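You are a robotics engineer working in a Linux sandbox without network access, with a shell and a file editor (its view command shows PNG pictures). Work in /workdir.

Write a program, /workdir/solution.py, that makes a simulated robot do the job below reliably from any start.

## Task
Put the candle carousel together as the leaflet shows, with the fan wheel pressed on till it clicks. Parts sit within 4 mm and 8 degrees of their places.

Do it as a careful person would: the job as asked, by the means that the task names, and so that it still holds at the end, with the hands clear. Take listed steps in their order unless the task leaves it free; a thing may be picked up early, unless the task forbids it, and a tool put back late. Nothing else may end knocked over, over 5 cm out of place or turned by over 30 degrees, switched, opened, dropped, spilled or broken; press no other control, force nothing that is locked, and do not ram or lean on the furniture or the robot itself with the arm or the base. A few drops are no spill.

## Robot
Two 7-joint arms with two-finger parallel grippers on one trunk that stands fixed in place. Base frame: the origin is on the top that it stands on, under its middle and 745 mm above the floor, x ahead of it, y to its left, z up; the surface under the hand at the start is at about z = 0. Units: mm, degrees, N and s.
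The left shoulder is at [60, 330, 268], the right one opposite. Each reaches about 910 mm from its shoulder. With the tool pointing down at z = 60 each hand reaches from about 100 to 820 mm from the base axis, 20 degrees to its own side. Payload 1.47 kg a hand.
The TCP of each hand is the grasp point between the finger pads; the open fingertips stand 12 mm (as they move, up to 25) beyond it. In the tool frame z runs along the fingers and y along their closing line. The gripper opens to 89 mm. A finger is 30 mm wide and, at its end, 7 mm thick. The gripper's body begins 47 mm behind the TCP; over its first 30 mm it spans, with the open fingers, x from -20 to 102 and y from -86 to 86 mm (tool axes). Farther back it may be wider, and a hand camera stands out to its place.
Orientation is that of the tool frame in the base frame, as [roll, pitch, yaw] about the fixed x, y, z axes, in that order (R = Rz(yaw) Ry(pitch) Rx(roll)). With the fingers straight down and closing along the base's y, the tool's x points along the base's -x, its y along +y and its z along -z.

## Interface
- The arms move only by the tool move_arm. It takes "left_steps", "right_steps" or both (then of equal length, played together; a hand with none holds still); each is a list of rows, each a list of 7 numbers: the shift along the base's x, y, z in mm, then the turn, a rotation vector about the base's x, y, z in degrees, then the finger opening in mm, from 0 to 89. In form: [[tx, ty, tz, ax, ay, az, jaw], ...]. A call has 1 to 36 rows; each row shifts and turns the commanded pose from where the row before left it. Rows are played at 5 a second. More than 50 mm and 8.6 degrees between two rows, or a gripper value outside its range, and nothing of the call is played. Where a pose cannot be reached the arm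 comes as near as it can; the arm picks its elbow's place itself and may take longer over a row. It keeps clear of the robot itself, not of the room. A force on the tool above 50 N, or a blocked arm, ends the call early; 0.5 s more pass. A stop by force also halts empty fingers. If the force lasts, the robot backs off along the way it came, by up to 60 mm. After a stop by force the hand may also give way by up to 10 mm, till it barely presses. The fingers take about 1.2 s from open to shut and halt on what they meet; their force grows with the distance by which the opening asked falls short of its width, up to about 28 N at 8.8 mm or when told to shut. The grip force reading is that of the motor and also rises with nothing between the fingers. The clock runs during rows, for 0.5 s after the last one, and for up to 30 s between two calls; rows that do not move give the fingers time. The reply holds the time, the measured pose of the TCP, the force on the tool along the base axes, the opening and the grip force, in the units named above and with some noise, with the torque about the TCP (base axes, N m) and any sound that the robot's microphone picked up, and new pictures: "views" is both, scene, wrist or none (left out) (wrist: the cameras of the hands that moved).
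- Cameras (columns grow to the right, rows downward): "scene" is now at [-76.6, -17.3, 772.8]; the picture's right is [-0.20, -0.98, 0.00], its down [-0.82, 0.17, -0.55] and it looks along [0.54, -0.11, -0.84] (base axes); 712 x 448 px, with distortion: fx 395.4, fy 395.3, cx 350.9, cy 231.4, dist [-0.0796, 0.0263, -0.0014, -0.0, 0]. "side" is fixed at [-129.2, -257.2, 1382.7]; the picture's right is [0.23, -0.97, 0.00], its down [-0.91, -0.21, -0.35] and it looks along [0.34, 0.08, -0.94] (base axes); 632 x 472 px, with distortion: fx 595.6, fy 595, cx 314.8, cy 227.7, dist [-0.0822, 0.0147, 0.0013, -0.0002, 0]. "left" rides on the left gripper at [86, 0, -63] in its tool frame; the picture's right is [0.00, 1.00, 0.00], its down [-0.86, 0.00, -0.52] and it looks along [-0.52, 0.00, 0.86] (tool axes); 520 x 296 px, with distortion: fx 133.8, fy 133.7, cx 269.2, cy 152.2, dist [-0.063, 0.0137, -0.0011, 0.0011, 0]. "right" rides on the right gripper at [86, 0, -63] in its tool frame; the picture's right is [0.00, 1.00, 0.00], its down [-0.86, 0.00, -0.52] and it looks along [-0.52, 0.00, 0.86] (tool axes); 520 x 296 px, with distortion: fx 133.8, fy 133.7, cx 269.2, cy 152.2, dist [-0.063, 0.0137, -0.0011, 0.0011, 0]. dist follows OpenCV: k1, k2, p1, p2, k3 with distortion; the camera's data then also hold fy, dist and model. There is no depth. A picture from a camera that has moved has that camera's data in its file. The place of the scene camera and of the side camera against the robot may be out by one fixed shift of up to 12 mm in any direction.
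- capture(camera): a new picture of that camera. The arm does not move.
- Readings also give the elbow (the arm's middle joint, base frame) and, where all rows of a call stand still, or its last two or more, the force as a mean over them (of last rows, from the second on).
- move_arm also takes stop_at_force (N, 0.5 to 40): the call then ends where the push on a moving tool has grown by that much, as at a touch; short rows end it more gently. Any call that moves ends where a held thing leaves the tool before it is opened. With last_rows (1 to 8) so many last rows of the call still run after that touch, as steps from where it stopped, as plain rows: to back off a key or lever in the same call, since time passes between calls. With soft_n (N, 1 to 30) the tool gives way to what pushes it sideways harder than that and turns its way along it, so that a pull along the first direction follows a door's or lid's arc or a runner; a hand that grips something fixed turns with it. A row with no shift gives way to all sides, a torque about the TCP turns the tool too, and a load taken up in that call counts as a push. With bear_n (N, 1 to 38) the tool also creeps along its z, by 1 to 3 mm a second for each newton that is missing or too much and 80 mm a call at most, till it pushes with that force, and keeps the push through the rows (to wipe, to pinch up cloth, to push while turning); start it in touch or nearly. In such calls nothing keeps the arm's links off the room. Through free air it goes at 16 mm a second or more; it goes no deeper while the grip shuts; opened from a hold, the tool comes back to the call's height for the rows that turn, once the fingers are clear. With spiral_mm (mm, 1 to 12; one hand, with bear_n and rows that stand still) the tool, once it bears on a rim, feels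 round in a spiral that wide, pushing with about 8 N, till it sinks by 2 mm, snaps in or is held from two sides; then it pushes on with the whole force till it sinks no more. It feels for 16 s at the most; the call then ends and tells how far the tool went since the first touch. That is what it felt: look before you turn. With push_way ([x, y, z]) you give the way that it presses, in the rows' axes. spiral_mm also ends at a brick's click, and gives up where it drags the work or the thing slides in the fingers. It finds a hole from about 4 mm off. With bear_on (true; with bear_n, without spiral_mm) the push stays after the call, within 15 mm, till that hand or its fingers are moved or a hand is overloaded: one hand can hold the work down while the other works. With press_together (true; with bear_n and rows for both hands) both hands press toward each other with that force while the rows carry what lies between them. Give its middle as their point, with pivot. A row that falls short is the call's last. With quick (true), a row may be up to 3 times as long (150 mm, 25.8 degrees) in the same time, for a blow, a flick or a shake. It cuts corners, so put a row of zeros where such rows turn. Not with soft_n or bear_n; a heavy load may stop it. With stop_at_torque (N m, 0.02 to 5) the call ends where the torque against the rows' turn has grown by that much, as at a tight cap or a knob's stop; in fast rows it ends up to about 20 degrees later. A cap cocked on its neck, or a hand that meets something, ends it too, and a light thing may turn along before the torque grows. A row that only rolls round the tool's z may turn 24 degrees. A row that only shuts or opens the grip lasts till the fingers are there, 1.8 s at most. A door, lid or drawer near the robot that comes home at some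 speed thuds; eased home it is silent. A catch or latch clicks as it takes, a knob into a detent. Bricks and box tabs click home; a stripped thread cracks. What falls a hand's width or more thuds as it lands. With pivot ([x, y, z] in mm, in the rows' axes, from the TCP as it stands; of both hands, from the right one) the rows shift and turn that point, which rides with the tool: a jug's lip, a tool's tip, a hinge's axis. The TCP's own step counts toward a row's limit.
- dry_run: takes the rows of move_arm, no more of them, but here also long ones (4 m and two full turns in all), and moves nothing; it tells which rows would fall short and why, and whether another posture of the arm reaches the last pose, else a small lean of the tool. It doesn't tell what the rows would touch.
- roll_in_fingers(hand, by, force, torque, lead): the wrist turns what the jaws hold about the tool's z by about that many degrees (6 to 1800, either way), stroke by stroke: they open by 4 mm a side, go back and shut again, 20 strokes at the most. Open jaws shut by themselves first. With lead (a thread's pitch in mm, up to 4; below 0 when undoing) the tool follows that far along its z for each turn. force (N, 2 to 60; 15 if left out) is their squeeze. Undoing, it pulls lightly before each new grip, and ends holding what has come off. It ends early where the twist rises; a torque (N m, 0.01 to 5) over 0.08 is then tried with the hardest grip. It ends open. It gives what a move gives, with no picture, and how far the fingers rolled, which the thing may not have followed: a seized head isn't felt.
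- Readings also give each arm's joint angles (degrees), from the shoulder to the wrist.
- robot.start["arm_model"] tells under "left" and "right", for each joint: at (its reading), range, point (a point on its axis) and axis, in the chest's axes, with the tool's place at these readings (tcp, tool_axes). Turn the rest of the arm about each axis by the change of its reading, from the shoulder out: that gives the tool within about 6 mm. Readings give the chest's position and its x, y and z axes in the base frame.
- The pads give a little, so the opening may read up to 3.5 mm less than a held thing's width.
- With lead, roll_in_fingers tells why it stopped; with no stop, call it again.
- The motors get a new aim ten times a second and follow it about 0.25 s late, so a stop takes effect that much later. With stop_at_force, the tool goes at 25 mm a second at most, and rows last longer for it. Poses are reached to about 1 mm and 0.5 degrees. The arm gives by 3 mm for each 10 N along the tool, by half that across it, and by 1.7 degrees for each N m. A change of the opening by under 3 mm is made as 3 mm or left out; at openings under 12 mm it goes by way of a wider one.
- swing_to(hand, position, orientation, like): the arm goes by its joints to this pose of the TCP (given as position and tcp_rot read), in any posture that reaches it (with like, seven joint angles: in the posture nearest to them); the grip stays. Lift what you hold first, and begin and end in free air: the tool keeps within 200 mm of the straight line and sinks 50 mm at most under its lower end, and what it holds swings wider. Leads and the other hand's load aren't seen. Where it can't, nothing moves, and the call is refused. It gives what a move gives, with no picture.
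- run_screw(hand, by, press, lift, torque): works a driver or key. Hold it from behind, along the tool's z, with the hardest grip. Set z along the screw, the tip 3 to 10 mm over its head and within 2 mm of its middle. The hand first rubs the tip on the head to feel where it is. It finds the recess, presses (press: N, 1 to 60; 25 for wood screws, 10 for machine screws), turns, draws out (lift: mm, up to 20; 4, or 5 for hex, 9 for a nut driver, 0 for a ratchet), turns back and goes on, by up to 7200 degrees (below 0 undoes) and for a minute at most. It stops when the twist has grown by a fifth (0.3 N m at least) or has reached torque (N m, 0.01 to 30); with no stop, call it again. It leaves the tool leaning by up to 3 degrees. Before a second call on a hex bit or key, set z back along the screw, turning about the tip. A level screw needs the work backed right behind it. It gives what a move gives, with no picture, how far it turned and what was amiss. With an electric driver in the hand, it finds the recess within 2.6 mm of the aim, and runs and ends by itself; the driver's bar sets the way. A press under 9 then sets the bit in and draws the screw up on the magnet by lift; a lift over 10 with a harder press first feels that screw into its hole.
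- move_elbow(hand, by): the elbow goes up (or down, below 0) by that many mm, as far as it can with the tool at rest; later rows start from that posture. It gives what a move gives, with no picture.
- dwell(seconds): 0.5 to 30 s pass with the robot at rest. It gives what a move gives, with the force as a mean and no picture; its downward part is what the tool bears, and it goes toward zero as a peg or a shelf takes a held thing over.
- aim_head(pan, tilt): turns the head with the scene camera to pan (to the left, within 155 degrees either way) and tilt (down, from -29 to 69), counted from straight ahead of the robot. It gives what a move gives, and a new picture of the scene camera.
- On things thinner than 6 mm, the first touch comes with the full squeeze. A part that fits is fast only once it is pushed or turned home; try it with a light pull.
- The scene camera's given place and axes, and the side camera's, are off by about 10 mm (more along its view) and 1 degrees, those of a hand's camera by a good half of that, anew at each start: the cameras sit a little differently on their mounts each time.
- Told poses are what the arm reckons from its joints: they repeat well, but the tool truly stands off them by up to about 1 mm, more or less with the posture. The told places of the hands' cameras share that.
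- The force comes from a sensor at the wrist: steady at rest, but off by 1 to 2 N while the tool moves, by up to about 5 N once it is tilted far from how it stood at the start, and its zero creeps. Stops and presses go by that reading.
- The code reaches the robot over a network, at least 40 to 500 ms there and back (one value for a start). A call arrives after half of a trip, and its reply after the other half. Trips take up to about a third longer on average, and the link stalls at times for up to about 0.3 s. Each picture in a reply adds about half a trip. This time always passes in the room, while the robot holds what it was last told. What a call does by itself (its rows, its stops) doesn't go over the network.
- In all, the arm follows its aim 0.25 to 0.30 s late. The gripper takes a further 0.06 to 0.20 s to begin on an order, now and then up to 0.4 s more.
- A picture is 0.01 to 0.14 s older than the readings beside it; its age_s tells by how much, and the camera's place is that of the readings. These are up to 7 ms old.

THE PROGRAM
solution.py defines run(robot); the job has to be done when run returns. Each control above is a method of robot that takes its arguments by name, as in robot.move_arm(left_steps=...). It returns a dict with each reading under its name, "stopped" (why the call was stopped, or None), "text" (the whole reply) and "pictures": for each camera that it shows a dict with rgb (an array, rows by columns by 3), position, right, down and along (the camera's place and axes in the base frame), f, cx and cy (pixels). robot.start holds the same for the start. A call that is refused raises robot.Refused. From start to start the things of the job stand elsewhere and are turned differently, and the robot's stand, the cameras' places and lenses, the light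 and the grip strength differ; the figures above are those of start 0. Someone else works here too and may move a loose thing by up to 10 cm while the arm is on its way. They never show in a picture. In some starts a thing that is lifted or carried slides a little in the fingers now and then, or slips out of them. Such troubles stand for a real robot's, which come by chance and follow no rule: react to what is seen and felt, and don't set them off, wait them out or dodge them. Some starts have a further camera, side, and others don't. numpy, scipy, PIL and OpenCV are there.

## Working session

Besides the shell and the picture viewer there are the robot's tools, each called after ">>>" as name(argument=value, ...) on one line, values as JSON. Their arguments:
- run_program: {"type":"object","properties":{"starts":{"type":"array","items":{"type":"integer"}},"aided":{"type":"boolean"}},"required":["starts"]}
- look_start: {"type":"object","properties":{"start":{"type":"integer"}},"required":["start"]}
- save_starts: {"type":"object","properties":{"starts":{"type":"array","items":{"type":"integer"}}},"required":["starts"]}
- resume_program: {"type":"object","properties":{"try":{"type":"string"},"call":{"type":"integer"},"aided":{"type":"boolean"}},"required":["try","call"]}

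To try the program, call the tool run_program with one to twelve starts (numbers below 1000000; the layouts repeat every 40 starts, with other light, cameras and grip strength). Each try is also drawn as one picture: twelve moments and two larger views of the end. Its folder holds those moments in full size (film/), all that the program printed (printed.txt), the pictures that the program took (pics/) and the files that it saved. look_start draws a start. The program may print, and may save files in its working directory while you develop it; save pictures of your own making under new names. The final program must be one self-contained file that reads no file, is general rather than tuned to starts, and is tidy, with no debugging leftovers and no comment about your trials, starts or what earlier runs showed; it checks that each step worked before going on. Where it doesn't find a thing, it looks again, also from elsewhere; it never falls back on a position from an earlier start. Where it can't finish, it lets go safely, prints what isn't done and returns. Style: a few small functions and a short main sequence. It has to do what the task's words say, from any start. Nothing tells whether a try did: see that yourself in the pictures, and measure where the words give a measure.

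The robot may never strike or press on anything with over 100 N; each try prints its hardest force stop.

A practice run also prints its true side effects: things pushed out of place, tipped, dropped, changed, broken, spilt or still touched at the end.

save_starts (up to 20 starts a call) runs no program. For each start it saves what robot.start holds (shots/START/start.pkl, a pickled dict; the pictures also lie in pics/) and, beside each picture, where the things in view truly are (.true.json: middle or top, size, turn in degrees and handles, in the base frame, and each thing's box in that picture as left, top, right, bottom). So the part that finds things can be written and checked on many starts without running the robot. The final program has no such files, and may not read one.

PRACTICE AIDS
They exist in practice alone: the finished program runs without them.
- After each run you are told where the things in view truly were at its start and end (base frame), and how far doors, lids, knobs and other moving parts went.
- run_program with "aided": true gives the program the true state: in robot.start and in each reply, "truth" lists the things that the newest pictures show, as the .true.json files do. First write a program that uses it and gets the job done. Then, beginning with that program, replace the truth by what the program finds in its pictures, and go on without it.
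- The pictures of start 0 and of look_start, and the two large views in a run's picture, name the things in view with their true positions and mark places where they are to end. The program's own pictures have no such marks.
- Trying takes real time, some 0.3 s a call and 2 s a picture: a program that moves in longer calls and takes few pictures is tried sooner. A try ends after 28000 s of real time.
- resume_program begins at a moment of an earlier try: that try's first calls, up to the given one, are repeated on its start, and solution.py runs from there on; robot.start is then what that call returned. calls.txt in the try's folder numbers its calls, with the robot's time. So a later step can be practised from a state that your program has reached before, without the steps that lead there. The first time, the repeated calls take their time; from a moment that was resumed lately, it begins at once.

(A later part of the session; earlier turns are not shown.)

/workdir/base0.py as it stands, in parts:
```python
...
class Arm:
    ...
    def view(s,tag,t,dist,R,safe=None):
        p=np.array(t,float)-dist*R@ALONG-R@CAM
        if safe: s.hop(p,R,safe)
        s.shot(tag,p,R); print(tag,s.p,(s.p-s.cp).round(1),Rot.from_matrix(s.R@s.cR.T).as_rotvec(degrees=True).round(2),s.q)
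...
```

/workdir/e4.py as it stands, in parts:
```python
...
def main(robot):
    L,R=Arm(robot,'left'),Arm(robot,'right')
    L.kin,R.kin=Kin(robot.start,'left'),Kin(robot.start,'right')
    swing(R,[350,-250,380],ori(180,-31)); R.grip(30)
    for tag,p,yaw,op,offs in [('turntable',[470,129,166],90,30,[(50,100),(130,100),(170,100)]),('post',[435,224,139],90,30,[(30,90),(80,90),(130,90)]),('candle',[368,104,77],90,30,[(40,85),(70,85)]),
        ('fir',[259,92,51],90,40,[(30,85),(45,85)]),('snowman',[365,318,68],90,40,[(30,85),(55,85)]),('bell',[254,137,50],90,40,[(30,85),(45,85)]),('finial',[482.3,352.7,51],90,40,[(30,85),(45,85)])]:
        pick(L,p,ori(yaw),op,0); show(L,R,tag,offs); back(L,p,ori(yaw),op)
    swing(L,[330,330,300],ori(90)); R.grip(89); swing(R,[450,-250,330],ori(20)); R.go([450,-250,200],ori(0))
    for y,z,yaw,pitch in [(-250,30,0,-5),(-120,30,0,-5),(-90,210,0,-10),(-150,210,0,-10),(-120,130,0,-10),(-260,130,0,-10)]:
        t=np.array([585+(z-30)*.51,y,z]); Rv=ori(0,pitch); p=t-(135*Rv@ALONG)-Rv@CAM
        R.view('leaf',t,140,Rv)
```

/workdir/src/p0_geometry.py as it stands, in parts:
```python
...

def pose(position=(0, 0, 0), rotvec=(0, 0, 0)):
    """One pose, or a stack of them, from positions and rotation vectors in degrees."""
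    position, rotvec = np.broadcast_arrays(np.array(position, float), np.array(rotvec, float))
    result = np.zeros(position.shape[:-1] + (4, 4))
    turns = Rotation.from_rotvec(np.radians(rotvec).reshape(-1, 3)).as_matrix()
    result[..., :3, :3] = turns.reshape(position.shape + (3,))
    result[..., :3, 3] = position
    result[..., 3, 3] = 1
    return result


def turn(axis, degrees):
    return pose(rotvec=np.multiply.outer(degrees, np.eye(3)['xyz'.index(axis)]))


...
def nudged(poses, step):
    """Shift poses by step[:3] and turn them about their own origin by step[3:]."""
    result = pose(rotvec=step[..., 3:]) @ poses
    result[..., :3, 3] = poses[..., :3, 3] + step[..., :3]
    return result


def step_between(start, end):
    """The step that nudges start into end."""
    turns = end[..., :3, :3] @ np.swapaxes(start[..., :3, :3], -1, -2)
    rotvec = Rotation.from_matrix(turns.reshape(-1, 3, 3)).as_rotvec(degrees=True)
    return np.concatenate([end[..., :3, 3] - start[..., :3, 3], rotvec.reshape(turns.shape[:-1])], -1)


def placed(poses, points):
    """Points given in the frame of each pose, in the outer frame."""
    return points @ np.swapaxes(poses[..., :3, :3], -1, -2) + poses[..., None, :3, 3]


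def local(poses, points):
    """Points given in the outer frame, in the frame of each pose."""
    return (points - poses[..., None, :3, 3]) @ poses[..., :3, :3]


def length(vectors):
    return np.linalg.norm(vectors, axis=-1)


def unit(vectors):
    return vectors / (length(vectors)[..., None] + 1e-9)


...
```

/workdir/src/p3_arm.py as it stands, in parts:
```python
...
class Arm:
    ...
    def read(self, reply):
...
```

View /workdir/v/m.png

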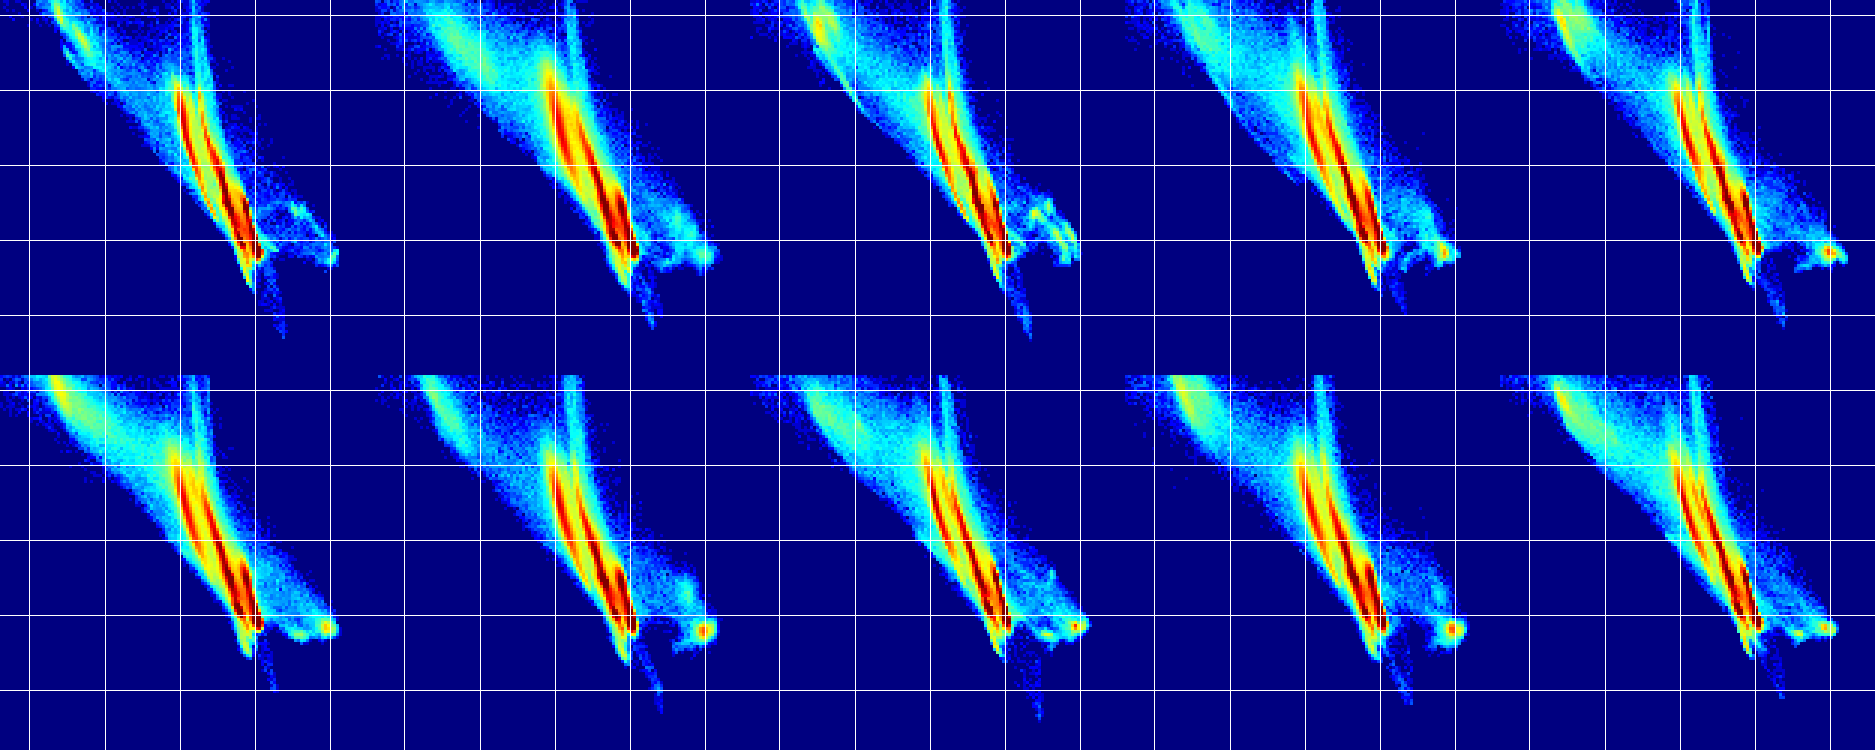

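```bash
cd /workdir && cat > src/p1_shapes.py <<'E'


# ---------------------------------------------------------------- shapes
# A shape is a list of convex pieces; a piece is a colour and a stack of rings of points.

def turned(colour, *profile, at=(0, 0, 0)):
    """A round piece from (height, radius) pairs."""
    angles = np.linspace(0, 2 * np.pi, 16 + 8 * int(max(r for _, r in profile) / 15), endpoint=False)
    return colour, np.array([np.c_[r * np.cos(angles), r * np.sin(angles), h + 0 * angles] for h, r in profile]) + at


def slab(colour, outline, low, high):
    return colour, np.array([np.c_[outline, np.full(len(outline), z)] for z in (low, high)], float)


def block(colour, x, y, z):
    return slab(colour, [(x[0], y[0]), (x[1], y[0]), (x[1], y[1]), (x[0], y[1])], *z)


def hole(radius, x, y, z):
    return turned('dark', (0, radius), at=(x, y, z))


def posed(where, *pieces):
    return [(colour, placed(where, rings)) for colour, rings in pieces]


def round_about(count, *pieces):
    return [piece for k in range(count) for piece in posed(turn('z', 360 * k / count), *pieces)]


def skin(rings, spacing):
    """Points all over the surface of a piece."""
    ends = rings[[0, -1]].mean(1, keepdims=True) + 0 * rings[:1]
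    grid = np.concatenate([ends[:1], rings, ends[1:]])
    grid = np.concatenate([grid, grid[:, :1]], 1)
    for _ in range(2):
        counts = (length(np.diff(grid, axis=0)).max(1) / spacing).astype(int) + 1
        grid = np.concatenate([np.linspace(a, b, n + 1) for a, b, n in zip(grid, grid[1:], counts)]).swapaxes(0, 1)
    points = grid.reshape(-1, 3)
    return points[np.unique(np.round(points / spacing), axis=0, return_index=True)[1]]


class Shape:
    def __init__(self, pieces, spacing=3.):
        self.pieces = [(colour, rings.reshape(-1, 3)) for colour, rings in pieces]
        self.corners = np.concatenate([points for _, points in self.pieces])
        self.ends = np.cumsum([0] + [len(points) for _, points in self.pieces])
        self.heights = np.array([points[:, 2].mean() for _, points in self.pieces])
        self.colours = np.array([list(COLOURS).index(colour) for colour, _ in pieces])
        skins = [skin(rings, spacing) for _, rings in pieces]
        self.skin = np.concatenate(skins)
        self.skin_colours = np.repeat(self.colours, [len(points) for points in skins])
        self.middle = (self.corners.min(0) + self.corners.max(0)) / 2
        self.radius = length(self.corners - self.middle).max()


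# Middle and spread of each colour: greenness, blueness and brightness against the table's.
COLOURS = {
    'dark': ((-.1, 0, -1.7), (.25, .4, .45)),
    'table': ((0, -.1, -.1), (.035, .2, .4)),
    'white': ((-.17, -.2, .2), (.03, .3, .45)),
    'wood': ((-.23, -.55, .2), (.05, .22, .4)),
    'tray': ((-.42, -.45, -.3), (.08, .22, .45)),
    'red': ((-.85, -1., .1), (.2, .5, .45)),
    'green': ((.38, -.15, -.9), (.14, .25, .5)),
    'gold': ((.05, -1.2, 0), (.13, .4, .5)),
}

BASE_TOP, DISC_TOP, CROWN_TOP, HUB_TOP = 18., 36., 130., 170.
POST_RING, CANDLE_RING, FIGURE_RING, VANE_RING = 64., 83., 30., 20.


def vane_pieces():
    blade = slab('wood', [(47, -7.5), (95, -18), (101, -13), (101, 13), (95, 18), (47, 7.5)], -1.25, 1.25)
    return [block('wood', (-3.75, 3.75), (-2.75, 2.75), (0, 10)), block('wood', (-7, 49), (-5, 5), (10, 22)),
            *posed(pose((0, 0, 16), (30, 0, 0)), blade)]


def wheel_pieces():
    rim = slab('red', placed(turn('z', [-5, -5, 5, 5]), np.array([[[55, 0, 0]], [[63, 0, 0]], [[63, 0, 0]], [[55, 0, 0]]]))[:, 0, :2], -5, 0)
    return [turned('red', (-18, 29), (0, 29)), hole(4.25, 0, 0, 0), *round_about(36, rim),
            *round_about(6, block('dark', (VANE_RING - 4.25, VANE_RING + 4.25), (-3.25, 3.25), (0, 0)),
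                         *posed(turn('z', 30), block('red', (28, 56), (-2, 2), (-5, 0))))]


SHAPES = {
    'base': Shape([turned('green', (0, 101), (3, 101)), turned('wood', (3, 102), (BASE_TOP, 102)), hole(5, 0, 0, BASE_TOP),
                   *round_about(3, hole(5, POST_RING, 0, BASE_TOP), hole(7.5, -CANDLE_RING, 0, BASE_TOP + 1))], 5.),
    'turntable': Shape([turned('wood', (0, 4.5), (20, 4.5)), turned('red', (20, 48), (32, 48)),
                        turned('wood', (32, 6), (75, 6)), turned('wood', (75, 4), (159, 4)),
                        *round_about(3, hole(4.5, FIGURE_RING, 0, 32))]),
    'fir': Shape([turned('wood', (0, 2.5), (1.5, 4), (8, 4)), turned('tray', (8, 6.5), (14.5, 6.5)),
                  turned('green', (14.5, 13), (31, 8)), turned('green', (31, 10.8), (44, 6)),
                  turned('green', (44, 8), (62, .8))], 2.),
    'snowman': Shape([turned('wood', (0, 2.5), (1.5, 4), (8, 4)),
                      turned('white', (8, 8.5), (12, 11), (19, 12.5), (25, 11), (30, 7)), turned('red', (30, 7.7), (33, 7.7)),
                      turned('white', (33, 7), (38, 9), (43, 7.5), (46, 4)), turned('dark', (46, 8.8), (47.5, 8.8)),
                      turned('dark', (47.5, 5.8), (56, 5.8))], 2.),
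    'bell': Shape([turned('wood', (0, 2.5), (1.5, 4), (8, 4)), turned('gold', (8, 13), (11, 13), (16, 10)),
                   turned('gold', (16, 10), (26, 9), (34, 7.8), (38, 6), (41, 3.3)), turned('gold', (41, 3.3), (49, 3.3))], 2.),
    'post': Shape([turned('wood', (0, 3), (1.5, 4.5), (12, 4.5)), turned('wood', (12, 9), (25, 9), (28, 6.5)),
                   turned('wood', (28, 6.5), (37, 8.2), (88, 8.2), (96, 6.5)), turned('wood', (96, 6.5), (99, 9), (113.5, 9)),
                   turned('wood', (113.5, 4.5), (125.5, 4.5), (127, 3))]),
    'crown': Shape([turned('green', (-10, 18), (0, 18)), hole(5.25, 0, 0, 0),
                    *round_about(3, block('green', (0, 76), (-11.25, 11.25), (-10, 0)), hole(5.5, POST_RING, 0, 0))]),
    'candle': Shape([turned('red', (0, 5.5), (1.5, 7), (68, 7), (74, 2))]),
    'wheel': Shape(wheel_pieces()),
    'vane': Shape(vane_pieces(), 2.),
    'finial': Shape([turned('gold', (0, 2.3), (1.5, 3.7), (9, 3.7)), turned('gold', (9, 7.8), (13, 7.8), (15, 4.7)),
                     turned('gold', (15, 4.7), (24, 4.7)),
                     turned('gold', (24, 4), (27, 7), (32, 8.5), (37, 7), (40, 3)), turned('gold', (40, 1.8), (49, 1.8))], 2.),
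}


def tip_reach(jaw):
    """How far the fingertips stand beyond the TCP at this opening."""
    return np.sqrt(61.7 ** 2 - ((jaw - 14) / 2) ** 2) - 37


def hand_boxes(jaw):
    """The gripper as boxes in the tool frame: the spans along x, y and z of each."""
    tip, gap = tip_reach(jaw), jaw / 2
    finger = [((-15.5, 15.5), (gap, gap + 6.5), (tip - 9, tip)), ((-15.5, 15.5), (gap, gap + 12), (tip - 39, tip - 9)),
              ((-14, 14), (gap, gap + 30), (tip - 50, tip - 39)), ((-14, 14), (0, gap + 48), (tip - 85, tip - 50))]
    body = [((-30, 30), (-55, 55), (-80, -47)), ((-38, 38), (-55, 55), (-150, -80)), ((-58, -30), (-25, 25), (-117, -70)),
            ((30, 110), (-18, 18), (-110, -58)), ((-45, 45), (-45, 45), (-290, -150))]
    return np.array(finger + [(x, (-y[1], -y[0]), z) for x, y, z in finger] + body)


class Thing:
    def __init__(self, kind, where, shape=None):
        self.kind, self.pose, self.shape = kind, where, shape or SHAPES[kind]

    def middle(self):
        return placed(self.pose, self.shape.middle[None])[0]

    def points(self):
        return placed(self.pose, self.shape.skin)

    def pieces(self):
        return [placed(self.pose, points) for _, points in self.shape.pieces]
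E
cat > src/p2_vision.py <<'E'


# ---------------------------------------------------------------- pictures

def colour_features(rgb):
    red, green, blue = np.moveaxis(np.log(np.maximum(rgb, 0) + 6), -1, 0)
    return np.stack([green - red - (blue - red) / 3, blue - red, red], -1)


class Picture:
    """A hand camera's picture, freed of distortion, with each pixel's share of each colour."""

    def __init__(self, data, arm, hands):
        self.arm = arm
        self.told = np.eye(4)
        self.told[:3] = np.c_[data['right'], data['down'], data['along'], data['position']]
        self.focus = np.array([data['f'], data.get('fy', data['f'])])
        self.centre = np.array([data['cx'], data['cy']])
        self.size = data['rgb'].shape[1::-1]
        lens = np.r_[np.c_[np.diag(self.focus), self.centre], [[0, 0, 1]]]
        maps = cv2.initUndistortRectifyMap(lens, np.array(data.get('dist', np.zeros(5))), None, lens, self.size, cv2.CV_32FC1)
        self.rgb = cv2.remap(data['rgb'].astype(np.float32), *maps, cv2.INTER_CUBIC, borderMode=cv2.BORDER_REPLICATE)
        self.hands = hands
        features = colour_features(cv2.GaussianBlur(self.rgb, (0, 0), .5)) - arm.table_colour
        likely = np.array([(1 + (((features - middle) / spread) ** 2).sum(-1) / 6) ** -4.5 / np.prod(spread)
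                           for middle, spread in np.array(list(COLOURS.values()), np.float32)])
        self.shares = (255 * likely / likely.sum(0)).astype(np.uint8)

    def camera(self):
        return self.told @ self.arm.mount_error

    def project(self, points):
        """Pixels and depths of points."""
        seen = local(self.camera(), points)
        return seen[..., :2] / np.maximum(seen[..., 2:], 1) * self.focus + self.centre, seen[..., 2]

    def cover(self, things=()):
        """Depth of whatever may hide a thing: the hands and these other things."""
        depths = np.full(self.size[::-1], 1e4, np.float32)
        views = [self.project(points) for points in self.hands + [p for thing in things for p in thing.pieces()]]
        for pixels, depth in sorted(views, key=lambda view: -view[1].mean()):
            if depth.min() > 5:
                cv2.fillConvexPoly(depths, cv2.convexHull(pixels.round().astype(np.int32)), float(depth.mean()))
        return cv2.erode(depths, np.ones((3, 3)))

    def outline(self, shape, where, cover):
        """Visible points on the shape's colour borders: place, pixel, outward normal and colour."""
        corners = placed(where, shape.corners)
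        pixels, depth = self.project(corners)
        if depth.min() < 15:
            return None
        origin = np.maximum(pixels.min(0) - 3, 0)
        extent = np.minimum(pixels.max(0) + 3, self.size) - origin
        if extent.min() < 4:
            return None
        canvas = np.full((3 * extent[::-1] + 2).astype(int), -1, np.int8)
        eye = local(where, self.camera()[None, :3, 3])[0, 2]
        sides = []
        for piece in np.argsort(-abs(shape.heights - eye), kind='stable'):
            drawn = (48 * (pixels[shape.ends[piece]:shape.ends[piece + 1]] - origin)).astype(np.int32)
            hull = cv2.convexHull(drawn, returnPoints=False)[:, 0]
            cv2.fillConvexPoly(canvas, drawn[hull], int(shape.colours[piece]), shift=4)
            hull = hull + shape.ends[piece]
            sides.append(np.c_[hull, np.append(hull[1:], hull[0]), 0 * hull + shape.colours[piece]])
        first, second, colours = np.concatenate(sides).T
        spans = pixels[second] - pixels[first]
        reached = np.append(0, np.cumsum(length(spans)))
        along = np.interp(np.arange(0, reached[-1], max(1., reached[-1] / 1500)), reached, np.arange(len(reached)))
        side, part = along.astype(int), along[:, None] % 1
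        points = corners[first[side]] * (1 - part) + corners[second[side]] * part
        normals, colours = unit(spans[side, ::-1] * [1, -1]), colours[side]
        pixels, depth = self.project(points)
        inner, outer = (pick(canvas, 3 * (pixels + way * normals - origin), -2) for way in (-.6, .9))
        keep = (inner == colours) & (outer != colours) & (outer != -2) & (pick(cover, pixels, 0) > depth)
        keep &= ((pixels > 3) & (pixels < np.array(self.size) - 4)).all(1)
        keep &= (outer < 0) | (colours != 0) | (shape.heights.max() > 0) | True
        return (points[keep], pixels[keep], normals[keep], colours[keep]) if keep.sum() > 5 else None

    def edges(self, pixels, normals, colours, reach):
        """How far out along each normal the likeliest edge of that colour lies, and how clear it is."""
        offsets = np.arange(-reach - 1.5, reach + 1.6, .5)
        x, y = np.moveaxis(pixels[:, None] + offsets[:, None] * normals[:, None], -1, 0).astype(np.float32)
        profile = cv2.remap(self.rgb, x, y, cv2.INTER_LINEAR, borderMode=cv2.BORDER_REPLICATE)
        rows = y.clip(0, self.size[1] - 1) + np.float32(colours[:, None] * self.size[1])
        share = cv2.remap(self.shares.reshape(-1, self.size[0]), x, rows, cv2.INTER_LINEAR) / 255
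        slope = length(profile[:, 2:] - profile[:, :-2]) / (length(profile).mean(1, keepdims=True) + 40)
        before, here, after = slope[:, 1:-3], slope[:, 2:-2], slope[:, 3:-1]
        inside = np.maximum(share[:, :-6], share[:, 1:-5])
        clear = np.tanh(here / .08) * (inside + .1) * (1 - .7 * share[:, 6:]) * (here >= np.maximum(before, after))
        best = np.arange(len(x)), (clear * np.sqrt(here) / (1 + (offsets[3:-3] / reach) ** 2)).argmax(1)
        fine = (after - before)[best] / np.maximum(2 * here - before - after, 1e-4)[best] / 4
        return offsets[3:-3][best[1]] + fine.clip(-.25, .25), clear[best]


def pick(image, pixels, outside):
    """The image's values at these pixels."""
    x, y = np.moveaxis(np.round(pixels).astype(int), -1, 0)
    inside = (x >= 0) & (y >= 0) & (x < image.shape[1]) & (y < image.shape[0])
    return np.where(inside, image[y * inside, x * inside], outside)


FREE, UPRIGHT = np.array([30, 30, 30, 30, 30, 30.]), np.array([30, 30, .01, .01, .01, 30])


def fit(shape, where, views, reaches=(4, 3, 3, 2, 2, 1.5), slack=FREE, calibrate=False):
    """Fit a shape's outline to the edges in (picture, cover) views. Returns the pose and how well it fits.

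    slack tells how far each shift and turn may stray. With calibrate the camera's mount is fitted too.
    """
    start = where = where @ pose(shape.middle)
    score = 0
    for reach in reaches:
        normal = np.diag(np.r_[slack, 20, 20, 20, 3, 3, 3] ** -2.)
        pull = normal[:, :6] @ step_between(where, start)
        merits = []
        for picture, cover in views:
            outline = picture.outline(shape, where @ pose(-shape.middle), cover)
            if outline is None:
                continue
            points, pixels, normals, colours = outline
            offset, clear = picture.edges(pixels, normals, colours, reach)
            camera = picture.camera()
            seen = local(camera, points)
            slope = np.c_[normals, -(normals * seen[:, :2]).sum(1) / seen[:, 2]] * picture.focus[0] / seen[:, 2:]
            push = slope @ camera[:3, :3].T
            jacobian = np.c_[push, np.radians(np.cross(points - where[:3, 3], push)),
                             -calibrate * np.c_[slope, np.radians(np.cross(seen, slope))]]
            weight = clear / (1 + (offset / (.4 * reach)) ** 2)
            normal += jacobian.T @ (jacobian * weight[:, None])
            pull += jacobian.T @ (weight * offset)
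            merits.append(clear * np.exp(-offset ** 2 / 1.5))
        if not merits:
            return start @ pose(-shape.middle), 0.
        step = np.linalg.solve(normal, pull)
        where = nudged(where, step[:6])
        if calibrate:
            picture.arm.mount_error = picture.arm.mount_error @ pose(step[6:9], step[9:])
        score = np.concatenate(merits).sum() / (sum(map(len, merits)) + 10)
    return where @ pose(-shape.middle), score
E
cat > dv.py <<'E'
# dev helpers for offline vision work
import pickle,time,sys,json
exec(''.join(open('src/'+f).read() for f in ('p0_geometry.py','p1_shapes.py','p2_vision.py')))
np.set_printoptions(suppress=True,precision=2,linewidth=170)
class FA:
    def __init__(s,side): s.side=side; s.mount_error=np.eye(4); s.table_colour=np.array([.02,-.72,4.85],np.float32)
def hp(tool,w): return [placed(tool,np.array(list(itertools.product(*b)))) for b in hand_boxes(w)]
def tool_of(st,side):
    T=pose(st[side+'_position']); T[:3,:3]=Rotation.from_euler('xyz',st[side+'_tcp_rot'],degrees=True).as_matrix(); return T
def load(path,arms=None):
    arms=arms or {s:FA(s) for s in('left','right')}; out=[]
    for e in pickle.load(open(path,'rb')):
        side=e.get('side',e.get('cam'))
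        if side not in arms: continue
        if 'state' in e: hands=[b for s in arms for b in hp(tool_of(e['state'],s),e['state'][s+'_gripper_width'])]
        else: hands=hp(e['tool'],e['width'])
        p=Picture(e['pic'],arms[side],hands); p.tag=e['tag']; p.e=e; out.append(p)
    return arms,out
def draw(p,things,sc=4,pad=10,gain=1.3,size=None,box=None,lines=True):
    px=np.concatenate([p.project(placed(t.pose,t.shape.corners))[0] for t in things]) if box is None else np.array(box)
    lo=np.maximum(px.min(0)-pad,0).astype(int); hi=np.minimum(px.max(0)+pad,p.size).astype(int)
    if (hi-lo).min()<5: return np.zeros((10,10,3),np.uint8)
    if size: sc=size/(hi-lo).max()
    im=np.clip(p.rgb[lo[1]:hi[1],lo[0]:hi[0],::-1]*gain,0,255).astype(np.uint8); im=cv2.resize(im,None,fx=sc,fy=sc,interpolation=cv2.INTER_CUBIC)
    for t in things if lines else ():
        o=p.outline(t.shape,t.pose,p.cover())
        if o is None: continue
        for uv in o[1]: cv2.circle(im,tuple(((uv-lo+.5)*sc-.5).round().astype(int).tolist()),0 if sc<5 else 1,(255,255,0),-1)
    return im[::-1,::-1].copy()
def tile(ims,cols,out='v/m.png'):
    h=max(i.shape[0] for i in ims);w=max(i.shape[1] for i in ims)
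    rows=-(-len(ims)//cols);M=np.zeros((rows*h,cols*w,3),np.uint8)
    for k,i in enumerate(ims): M[k//cols*h:k//cols*h+i.shape[0],k%cols*w:k%cols*w+i.shape[1]]=i
    cv2.imwrite(out,M)
def V(ps,others=()): return [(p,p.cover(others)) for p in ps]
def s6(T): return step_between(np.eye(4),T)
def ypr(T): return np.r_[T[:3,3],Rotation.from_matrix(T[:3,:3]).as_euler('xyz',degrees=True)]
E
cat > t.py <<'E'
from dv import *
for s in (1,33,15,16,10):
    arms,P=load(f'runs/009_start{s}/log.pkl')
    tr=[t for p in P for t in p.e['truth'] if 'base' in t['name']][0]
    for side in arms:
        ps=[p for p in P if p.arm.side==side]
        t=time.time()
        T=pose([*tr['centre'][:2],0],[0,0,tr['yaw']+90])
        T,sc=fit(SHAPES['base'],T,V(ps[:4]),(10,8,6,4),np.array([30,30,.01,.01,.01,1]),True)
        T,sc=fit(SHAPES['base'],T,V(ps),(8,6,4,3,3,2,2,1.5,1.5,1.5),np.array([30,30,30,3,3,30]),True)
        print(s,side,round(sc,2),ypr(T)-[*tr['centre'][:2],0,0,0,tr['yaw']+90],s6(arms[side].mount_error),round(time.time()-t,2))
tile([draw(p,[Thing('base',T)],size=600) for p in ps[4:]],3)
E
python t.py
```

```text
1 left 0.15 [ 4.51 -1.15 -4.46  2.04  0.53  0.2 ] [-3.26 -7.17  2.93 -0.88  0.8  -0.25] 0.13
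1 right 0.19 [ 0.35  0.06  0.45 -0.04  0.12  0.65] [ 1.38  0.34 -2.76  0.2  -0.11 -0.23] 0.15
33 left 0.06 [  0.03 -25.05   1.32   1.44   1.01   0.06] [ -9.79 -24.09 -11.    -1.29   0.99   0.16] 0.11
33 right 0.22 [ 0.12 -0.27  0.2  -0.11  0.23 -0.28] [ 0.74  8.84 -0.08 -1.14 -0.36  0.08] 0.15
15 left 0.19 [-0.85  1.79  1.07  0.45  0.34 -0.11] [ 1.64 -0.99 -1.08 -0.37  0.2   0.25] 0.12
15 right 0.07 [-11.31  -2.31  18.38  -0.82  -0.59  -0.67] [ -6.43   8.55 -26.61  -1.87   0.88   0.81] 0.15
16 left 0.24 [ 2.08 -0.59  1.05  0.34  0.25 -0.  ] [ 4.59 -1.36 -5.88 -0.21 -0.56 -0.28] 0.12
16 right 0.25 [ 0.76 -0.39  0.12 -0.05  0.25 -0.07] [  7.27  -2.19 -13.81  -0.15   0.16   0.06] 0.14
10 left 0.24 [ 1.46 -1.1  -0.01  0.33  0.33 -0.06] [ 2.61 -4.94 -8.65 -1.39  0.52  0.47] 0.12
10 right 0.18 [ 0.62 -0.49  0.15 -0.03  0.02 -0.24] [-0.14  1.91 -3.47  0.17  0.16  0.4 ] 0.16
```

View /workdir/v/m.png

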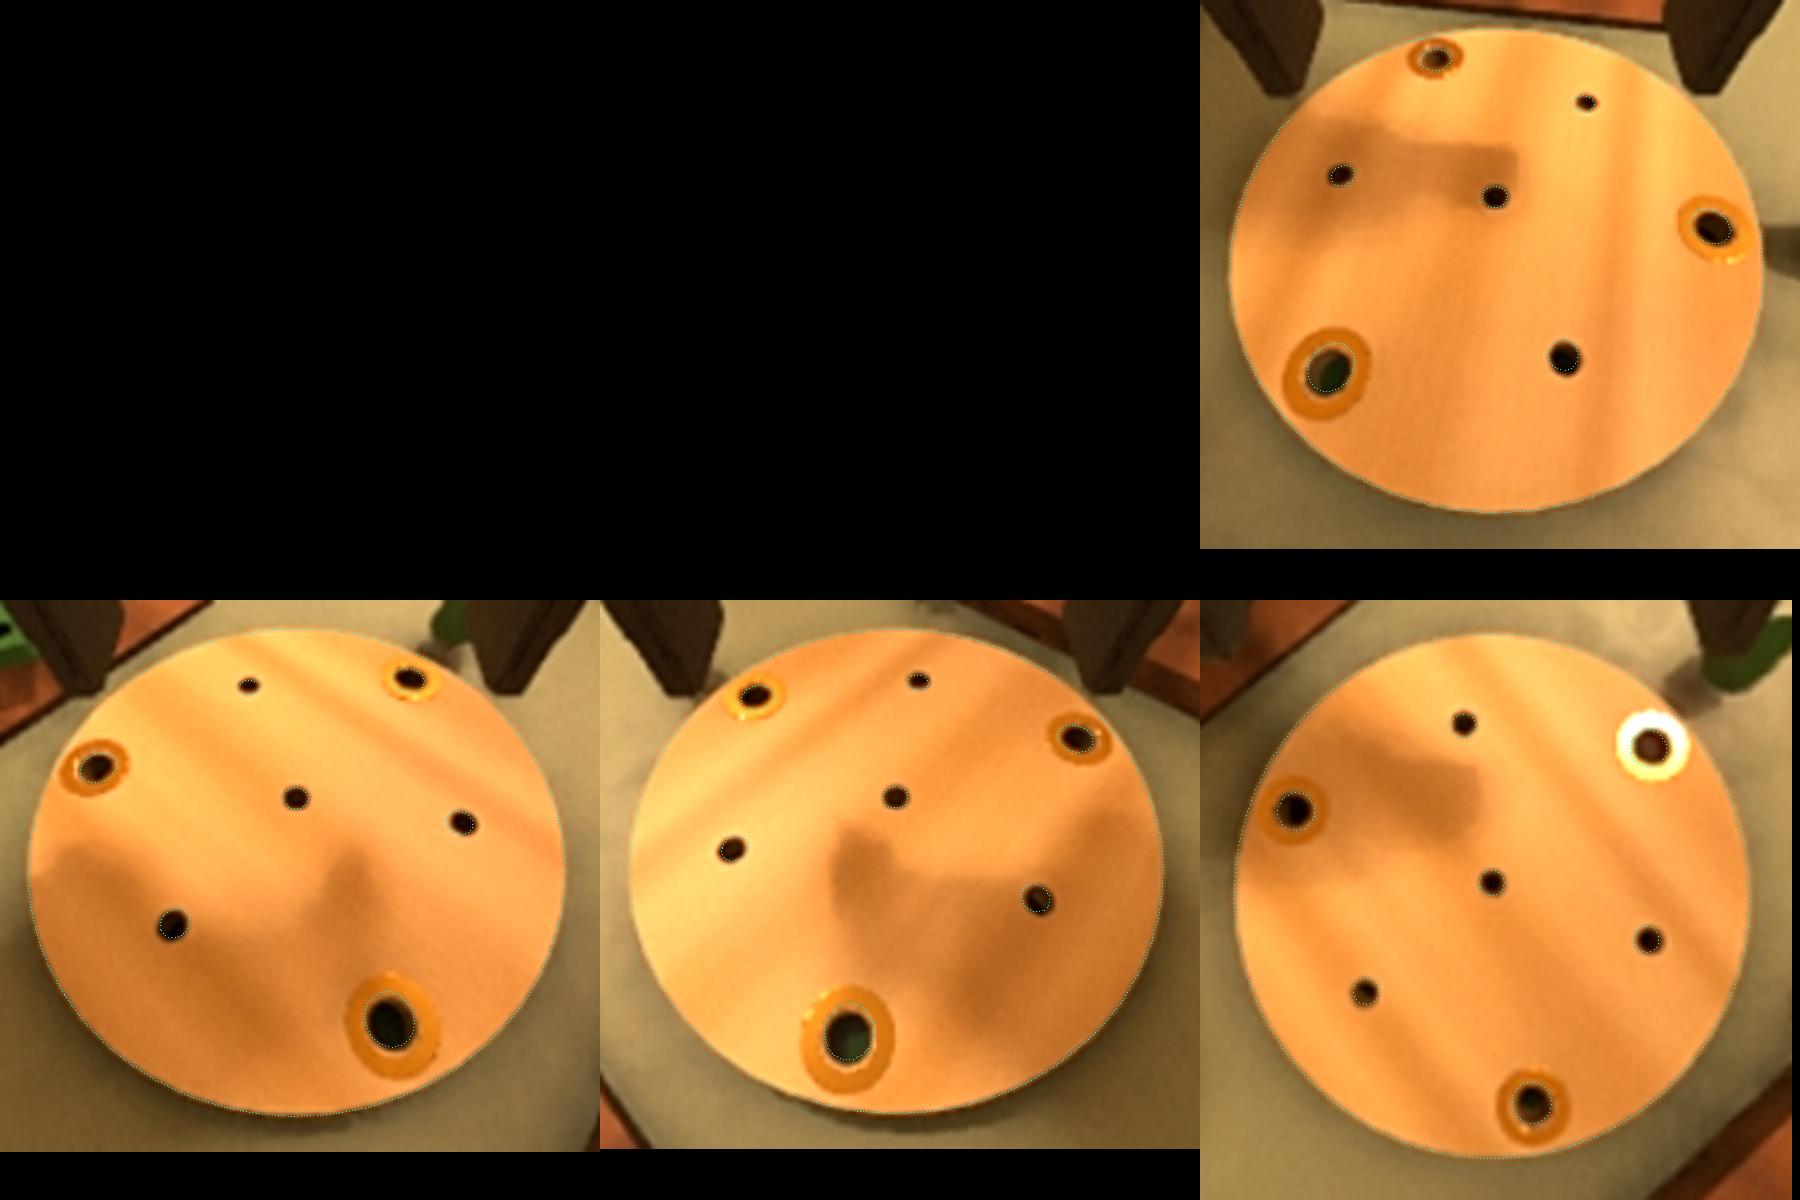

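```bash
cd /workdir && cat >> dv.py <<'E'
PAL=np.array([[0,0,0],[120,120,120],[255,255,255],[80,170,240],[40,60,130],[0,0,255],[0,200,0],[0,255,255]],float)
def cmap(p): return (np.einsum('kyx,kc->yxc',p.shares/255.,PAL)).astype(np.uint8)
E
cat > t.py <<'E'
from dv import *
ims=[]
for s in (15,):
    arms,P=load(f'runs/009_start{s}/log.pkl')
    for i in (0,3,7,12,15): ims+=[P[i].rgb[::-1,::-1,::-1].clip(0,255).astype(np.uint8),cmap(P[i])[::-1,::-1]]
    f=colour_features(P[7].rgb)-arms['left'].table_colour
    print(f[100:200:20,260], P[7].shares[:,100:200:20,260].T)
tile(ims,4)
E
python t.py
```

```text
[[-0.09 -0.6   0.16]
 [-0.08 -0.46  0.35]
 [-0.07 -0.51  0.36]
 [-0.08 -0.52  0.34]
 [-0.08 -0.46  0.34]] [[ 0 33 58 76  3  1  1 79]
 [ 0 88 52 58  2  1  1 48]
 [ 0 89 40 55  2  1  1 62]
 [ 0 76 44 60  3  1  1 67]
 [ 0 93 50 56  2  1  1 48]]
```

View /workdir/v/m.png

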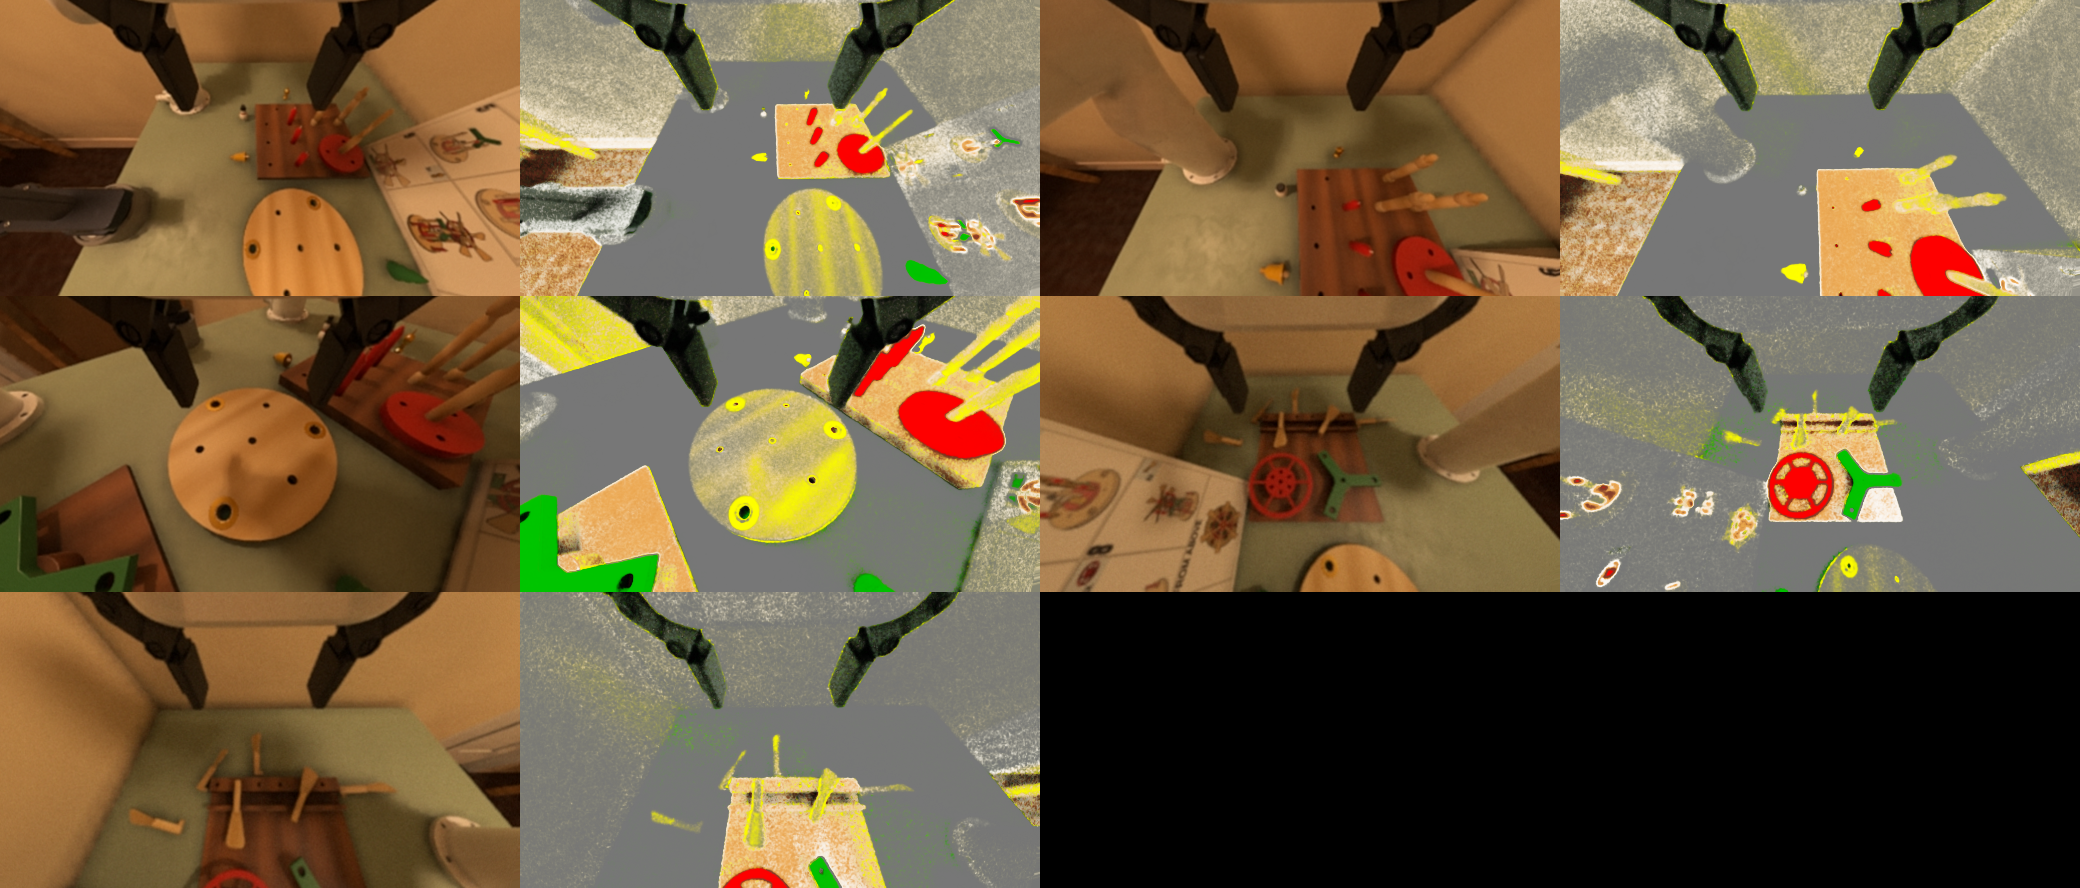

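```bash
cd /workdir && python - <<'E'
import re
s=open('src/p1_shapes.py').read()
a=s.index("COLOURS = {"); b=s.index("}\n",a)+2
s=s[:a]+"""COLOURS = {
    'dark': ((-.05, -.2, -1.7), (.25, .4, .45)),
    'table': ((0, -.1, -.1), (.035, .17, .4)),
    'white': ((-.09, -.1, .3), (.03, .2, .45)),
    'wood': ((-.09, -.6, .1), (.04, .2, .45)),
    'tray': ((-.29, -.5, -.3), (.08, .22, .45)),
    'red': ((-.85, -1., .1), (.2, .5, .45)),
    'green': ((.38, -.15, -.9), (.14, .25, .5)),
    'gold': ((.13, -1.3, 0), (.13, .4, .5)),
}
"""+s[b:]
open('src/p1_shapes.py','w').write(s)
E
cat >> dv.py <<'E'
STARTS=(1,5,10,11,15,16,19,28,33,35)
KIND={'carousel base':'base','red turntable':'turntable','wooden fir':'fir','wooden snowman':'snowman','wooden bell':'bell','turned post':'post','red candle':'candle','green crown piece':'crown','fan vane':'vane'}
def truth(P):
    T={}
    for p in P:
        for t in p.e['truth']: T[(t['name'],*t['centre'])]=t
    return list(T.values())
def calibrated(s):
    arms,P=load(f'runs/009_start{s}/log.pkl')
    tr=[t for t in truth(P) if 'base' in t['name']][0]; out={}
    for side in arms:
        ps=[p for p in P if p.arm.side==side]
        T=pose([*tr['centre'][:2],0],[0,0,tr['yaw']+90])
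        T,sc=fit(SHAPES['base'],T,V(ps[:4]),(10,8,6,4),np.array([30,30,.01,.01,.01,1]),True)
        T,sc=fit(SHAPES['base'],T,V(ps),(8,6,4,3,3,2,2,1.5,1.5,1.5),np.array([30,30,30,3,3,30]),True)
        out[side]=T,sc,ypr(T)-[*tr['centre'][:2],0,0,0,tr['yaw']+90]
    return arms,P,out
E
cat > t.py <<'E'
from dv import *
S={k:[] for k in COLOURS}
for s in STARTS:
    arms,P,out=calibrated(s)
    for side in arms: print(s,side,round(out[side][1],2),out[side][2],s6(arms[side].mount_error))
    things=[]
    for t in truth(P):
        k=KIND[t['name']]
        if k in('vane','crown') or t['tilt']>2: continue
        things.append(Thing(k,pose([*t['centre'][:2],t['foot_top_z'][0]]) if k!='base' else out['left'][0]))
    B=out['left'][0][:3,3]; c=[t for t in truth(P) if 'crown' in t['name']][0]['centre']; cand=[t for t in things if t.kind=='candle'][1].middle()
    for side in arms:
        ps=[p for p in P if p.arm.side==side]; F=[colour_features(cv2.GaussianBlur(p.rgb,(0,0),.5)) for p in ps]
        ref=np.median(np.concatenate([f[p.shares[1]>200] for f,p in zip(F,ps)]),0); print('   ref',ref)
        for p,f in zip(ps,F):
            f=f-ref; cov=p.cover(); lab=np.full(cov.shape,-1,np.int16)
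            def paint(pts,k):
                px,d=p.project(pts)
                if d.min()>30 and d.mean()<420: cv2.fillConvexPoly(lab,cv2.convexHull((px*16).astype(np.int32)),int(k),shift=4)
            for x in range(130,460,30):
                for y in range(-480,480,30): paint(block('table',(x,x+32),(y,y+32),(0,0))[1].reshape(-1,3),1)
            paint(cand+block('tray',(-110,190),(-140,150),(-41,-20))[1].reshape(-1,3),-1); paint(c+block('tray',(-130,230),(-280,120),(-31,15))[1].reshape(-1,3),-1)
            paint(cand+block('tray',(-60,130),(-80,80),(-21,-21))[1].reshape(-1,3),4)
            for t in sorted(things,key=lambda t:-length(t.middle()-p.camera()[:3,3])-300*(t.kind=='base')):
                for i in np.argsort(t.shape.heights): paint(t.pieces()[i],t.shape.colours[i])
            lab[cv2.erode(cov,np.ones((7,7)))<1e3]=-1; lab[200:]=-1
            for k,n in enumerate(COLOURS):
                m=cv2.erode((lab==k).astype(np.uint8),np.ones((3,3)))>0; v=f[m]
                if len(v): S[n].append(v[np.random.permutation(len(v))[:150]])
pickle.dump(S,open('v/col.pkl','wb'))
for n in S:
    v=np.concatenate(S[n]); print(n,len(v)); print(np.percentile(v,[3,16,50,84,97],axis=0).T)
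E
python t.py
```

```text
1 left 0.25 [ 3.81 -1.22 -2.84  1.71  0.83  0.1 ] [-2.41 -6.26  1.54 -0.77  0.78 -0.16]
1 right 0.33 [ 0.35  0.06 -0.08 -0.11  0.08  0.68] [ 0.9  -0.32 -2.3   0.09  0.03 -0.24]
   ref [ 0.02 -0.77  4.92]
   ref [ 0.03 -0.72  4.87]
5 left 0.39 [ 0.8   0.3   1.22  0.25  0.25 -0.23] [-0.2  -4.58 -6.51 -0.18 -0.29  0.51]
5 right 0.25 [ 12.29  -3.05 -24.31  -0.32  -0.36   0.02] [  6.58 -12.03  14.83  -0.24   0.55   0.35]
   ref [ 0.03 -0.72  4.76]
   ref [ 0.03 -0.74  4.83]
10 left 0.44 [ 1.46 -1.1   0.34  0.21  0.29 -0.05] [ 2.64 -4.26 -8.93 -1.23  0.51  0.47]
10 right 0.35 [ 0.65 -0.48 -0.1   0.02  0.03 -0.22] [-0.17  1.74 -3.28  0.16  0.18  0.38]
   ref [ 0.03 -0.75  4.78]
   ref [ 0.04 -0.69  4.96]
11 left 0.39 [-1.23  0.69  1.06  0.28  0.17 -0.37] [ 0.49  2.17 -8.04 -1.13 -0.18  0.32]
11 right 0.34 [-0.1   0.9   0.78 -0.12  0.06  0.48] [-5.1  -2.38 -1.8   0.06 -0.05 -1.37]
   ref [ 0.04 -0.74  4.74]
   ref [ 0.03 -0.72  4.82]
15 left 0.4 [-0.83  1.8   1.15  0.32  0.33 -0.  ] [ 1.52 -0.71 -1.1  -0.28  0.25  0.17]
15 right 0.17 [-53.67 -26.3   10.02  -3.52  -2.41  -0.77] [-55.23   8.11 -11.1   -4.78   1.77   1.7 ]
   ref [ 0.04 -0.74  4.82]
   ref [ 0.06 -0.68  4.79]
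16 left 0.37 [ 2.11 -0.61  1.04  0.39  0.23 -0.14] [ 4.96 -1.33 -5.86 -0.2  -0.67 -0.18]
16 right 0.41 [ 0.8  -0.37 -0.24 -0.02  0.31  0.12] [  7.11  -2.67 -13.52  -0.22   0.22  -0.14]
   ref [ 0.02 -0.7   4.8 ]
   ref [ 0.01 -0.76  4.91]
19 left 0.46 [ 1.75 -0.03  1.22  0.28  0.23 -0.05] [ 3.95 -3.57  5.62  0.16  0.17 -0.3 ]
19 right 0.26 [  7.96  -0.89 -13.39  -0.67   0.34   0.  ] [ 6.21  0.2   7.42  0.52  0.03 -0.45]
   ref [ 0.02 -0.76  4.71]
   ref [ 0.02 -0.81  4.89]
28 left 0.44 [ 1.43  1.2   0.98  0.37  0.18 -0.54] [-7.75 -5.13 -6.17  0.06  0.08 -0.04]
28 right 0.35 [ 1.03  1.14  0.19  0.02  0.06 -0.07] [ 4.29 -1.73 -6.69 -0.79  0.42 -0.22]
   ref [ 0.03 -0.8   4.85]
   ref [ 0.04 -0.7   4.89]
33 left 0.1 [  0.93 -87.45  -2.81   0.9    0.1   -0.45] [ -0.65 -74.02 -39.3   -0.39  -0.61  -0.21]
33 right 0.39 [ 0.15 -0.25  0.04 -0.1   0.25 -0.22] [ 0.67  8.69  0.02 -1.16 -0.34  0.04]
   ref [ 0.06 -0.7   4.83]
   ref [ 0.02 -0.77  4.92]
35 left 0.38 [1.66 0.65 0.01 0.98 0.55 0.64] [-3.93  0.92  3.9  -1.53  0.14 -0.53]
35 right 0.38 [ 0.26  1.06  0.12 -0.26  0.37  0.3 ] [ 2.43 -0.39 -3.7  -0.14  0.55 -0.72]
   ref [ 0.   -0.74  4.77]
   ref [ 0.04 -0.98  4.76]
dark 19701
[[-0.76 -0.26 -0.08  0.03  0.21]
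 [-1.59 -1.29 -0.74 -0.19  0.06]
 [-1.74 -1.3  -0.54  0.2   0.53]]
table 29250
[[-0.24 -0.06 -0.01  0.01  0.03]
 [-0.8  -0.27 -0.    0.05  0.08]
 [-0.66 -0.33  0.02  0.23  0.38]]
white 2711
[[-0.27 -0.13 -0.09 -0.03  0.01]
 [-0.76 -0.32 -0.17 -0.02  0.03]
 [-0.67 -0.37 -0.07  0.2   0.39]]
wood 24765
[[-0.17 -0.11 -0.09 -0.07  0.01]
 [-0.93 -0.66 -0.47 -0.34 -0.  ]
 [-0.36  0.11  0.43  0.56  0.67]]
tray 14810
[[-0.4  -0.25 -0.22 -0.2  -0.1 ]
 [-1.18 -0.91 -0.77 -0.56 -0.26]
 [-0.71 -0.4  -0.2  -0.03  0.13]]
red 17063
[[-1.2  -0.95 -0.73 -0.24 -0.1 ]
 [-2.03 -1.76 -1.41 -0.76 -0.16]
 [-0.72 -0.36 -0.09  0.18  0.32]]
green 7016
[[-0.1   0.01  0.41  0.51  0.56]
 [-0.54 -0.33 -0.14  0.03  0.12]
 [-1.34 -1.2  -1.   -0.28  0.19]]
gold 5313
[[-0.04  0.01  0.14  0.27  0.35]
 [-2.24 -1.99 -1.53 -0.51 -0.09]
 [-0.57 -0.32 -0.01  0.27  0.42]]
```

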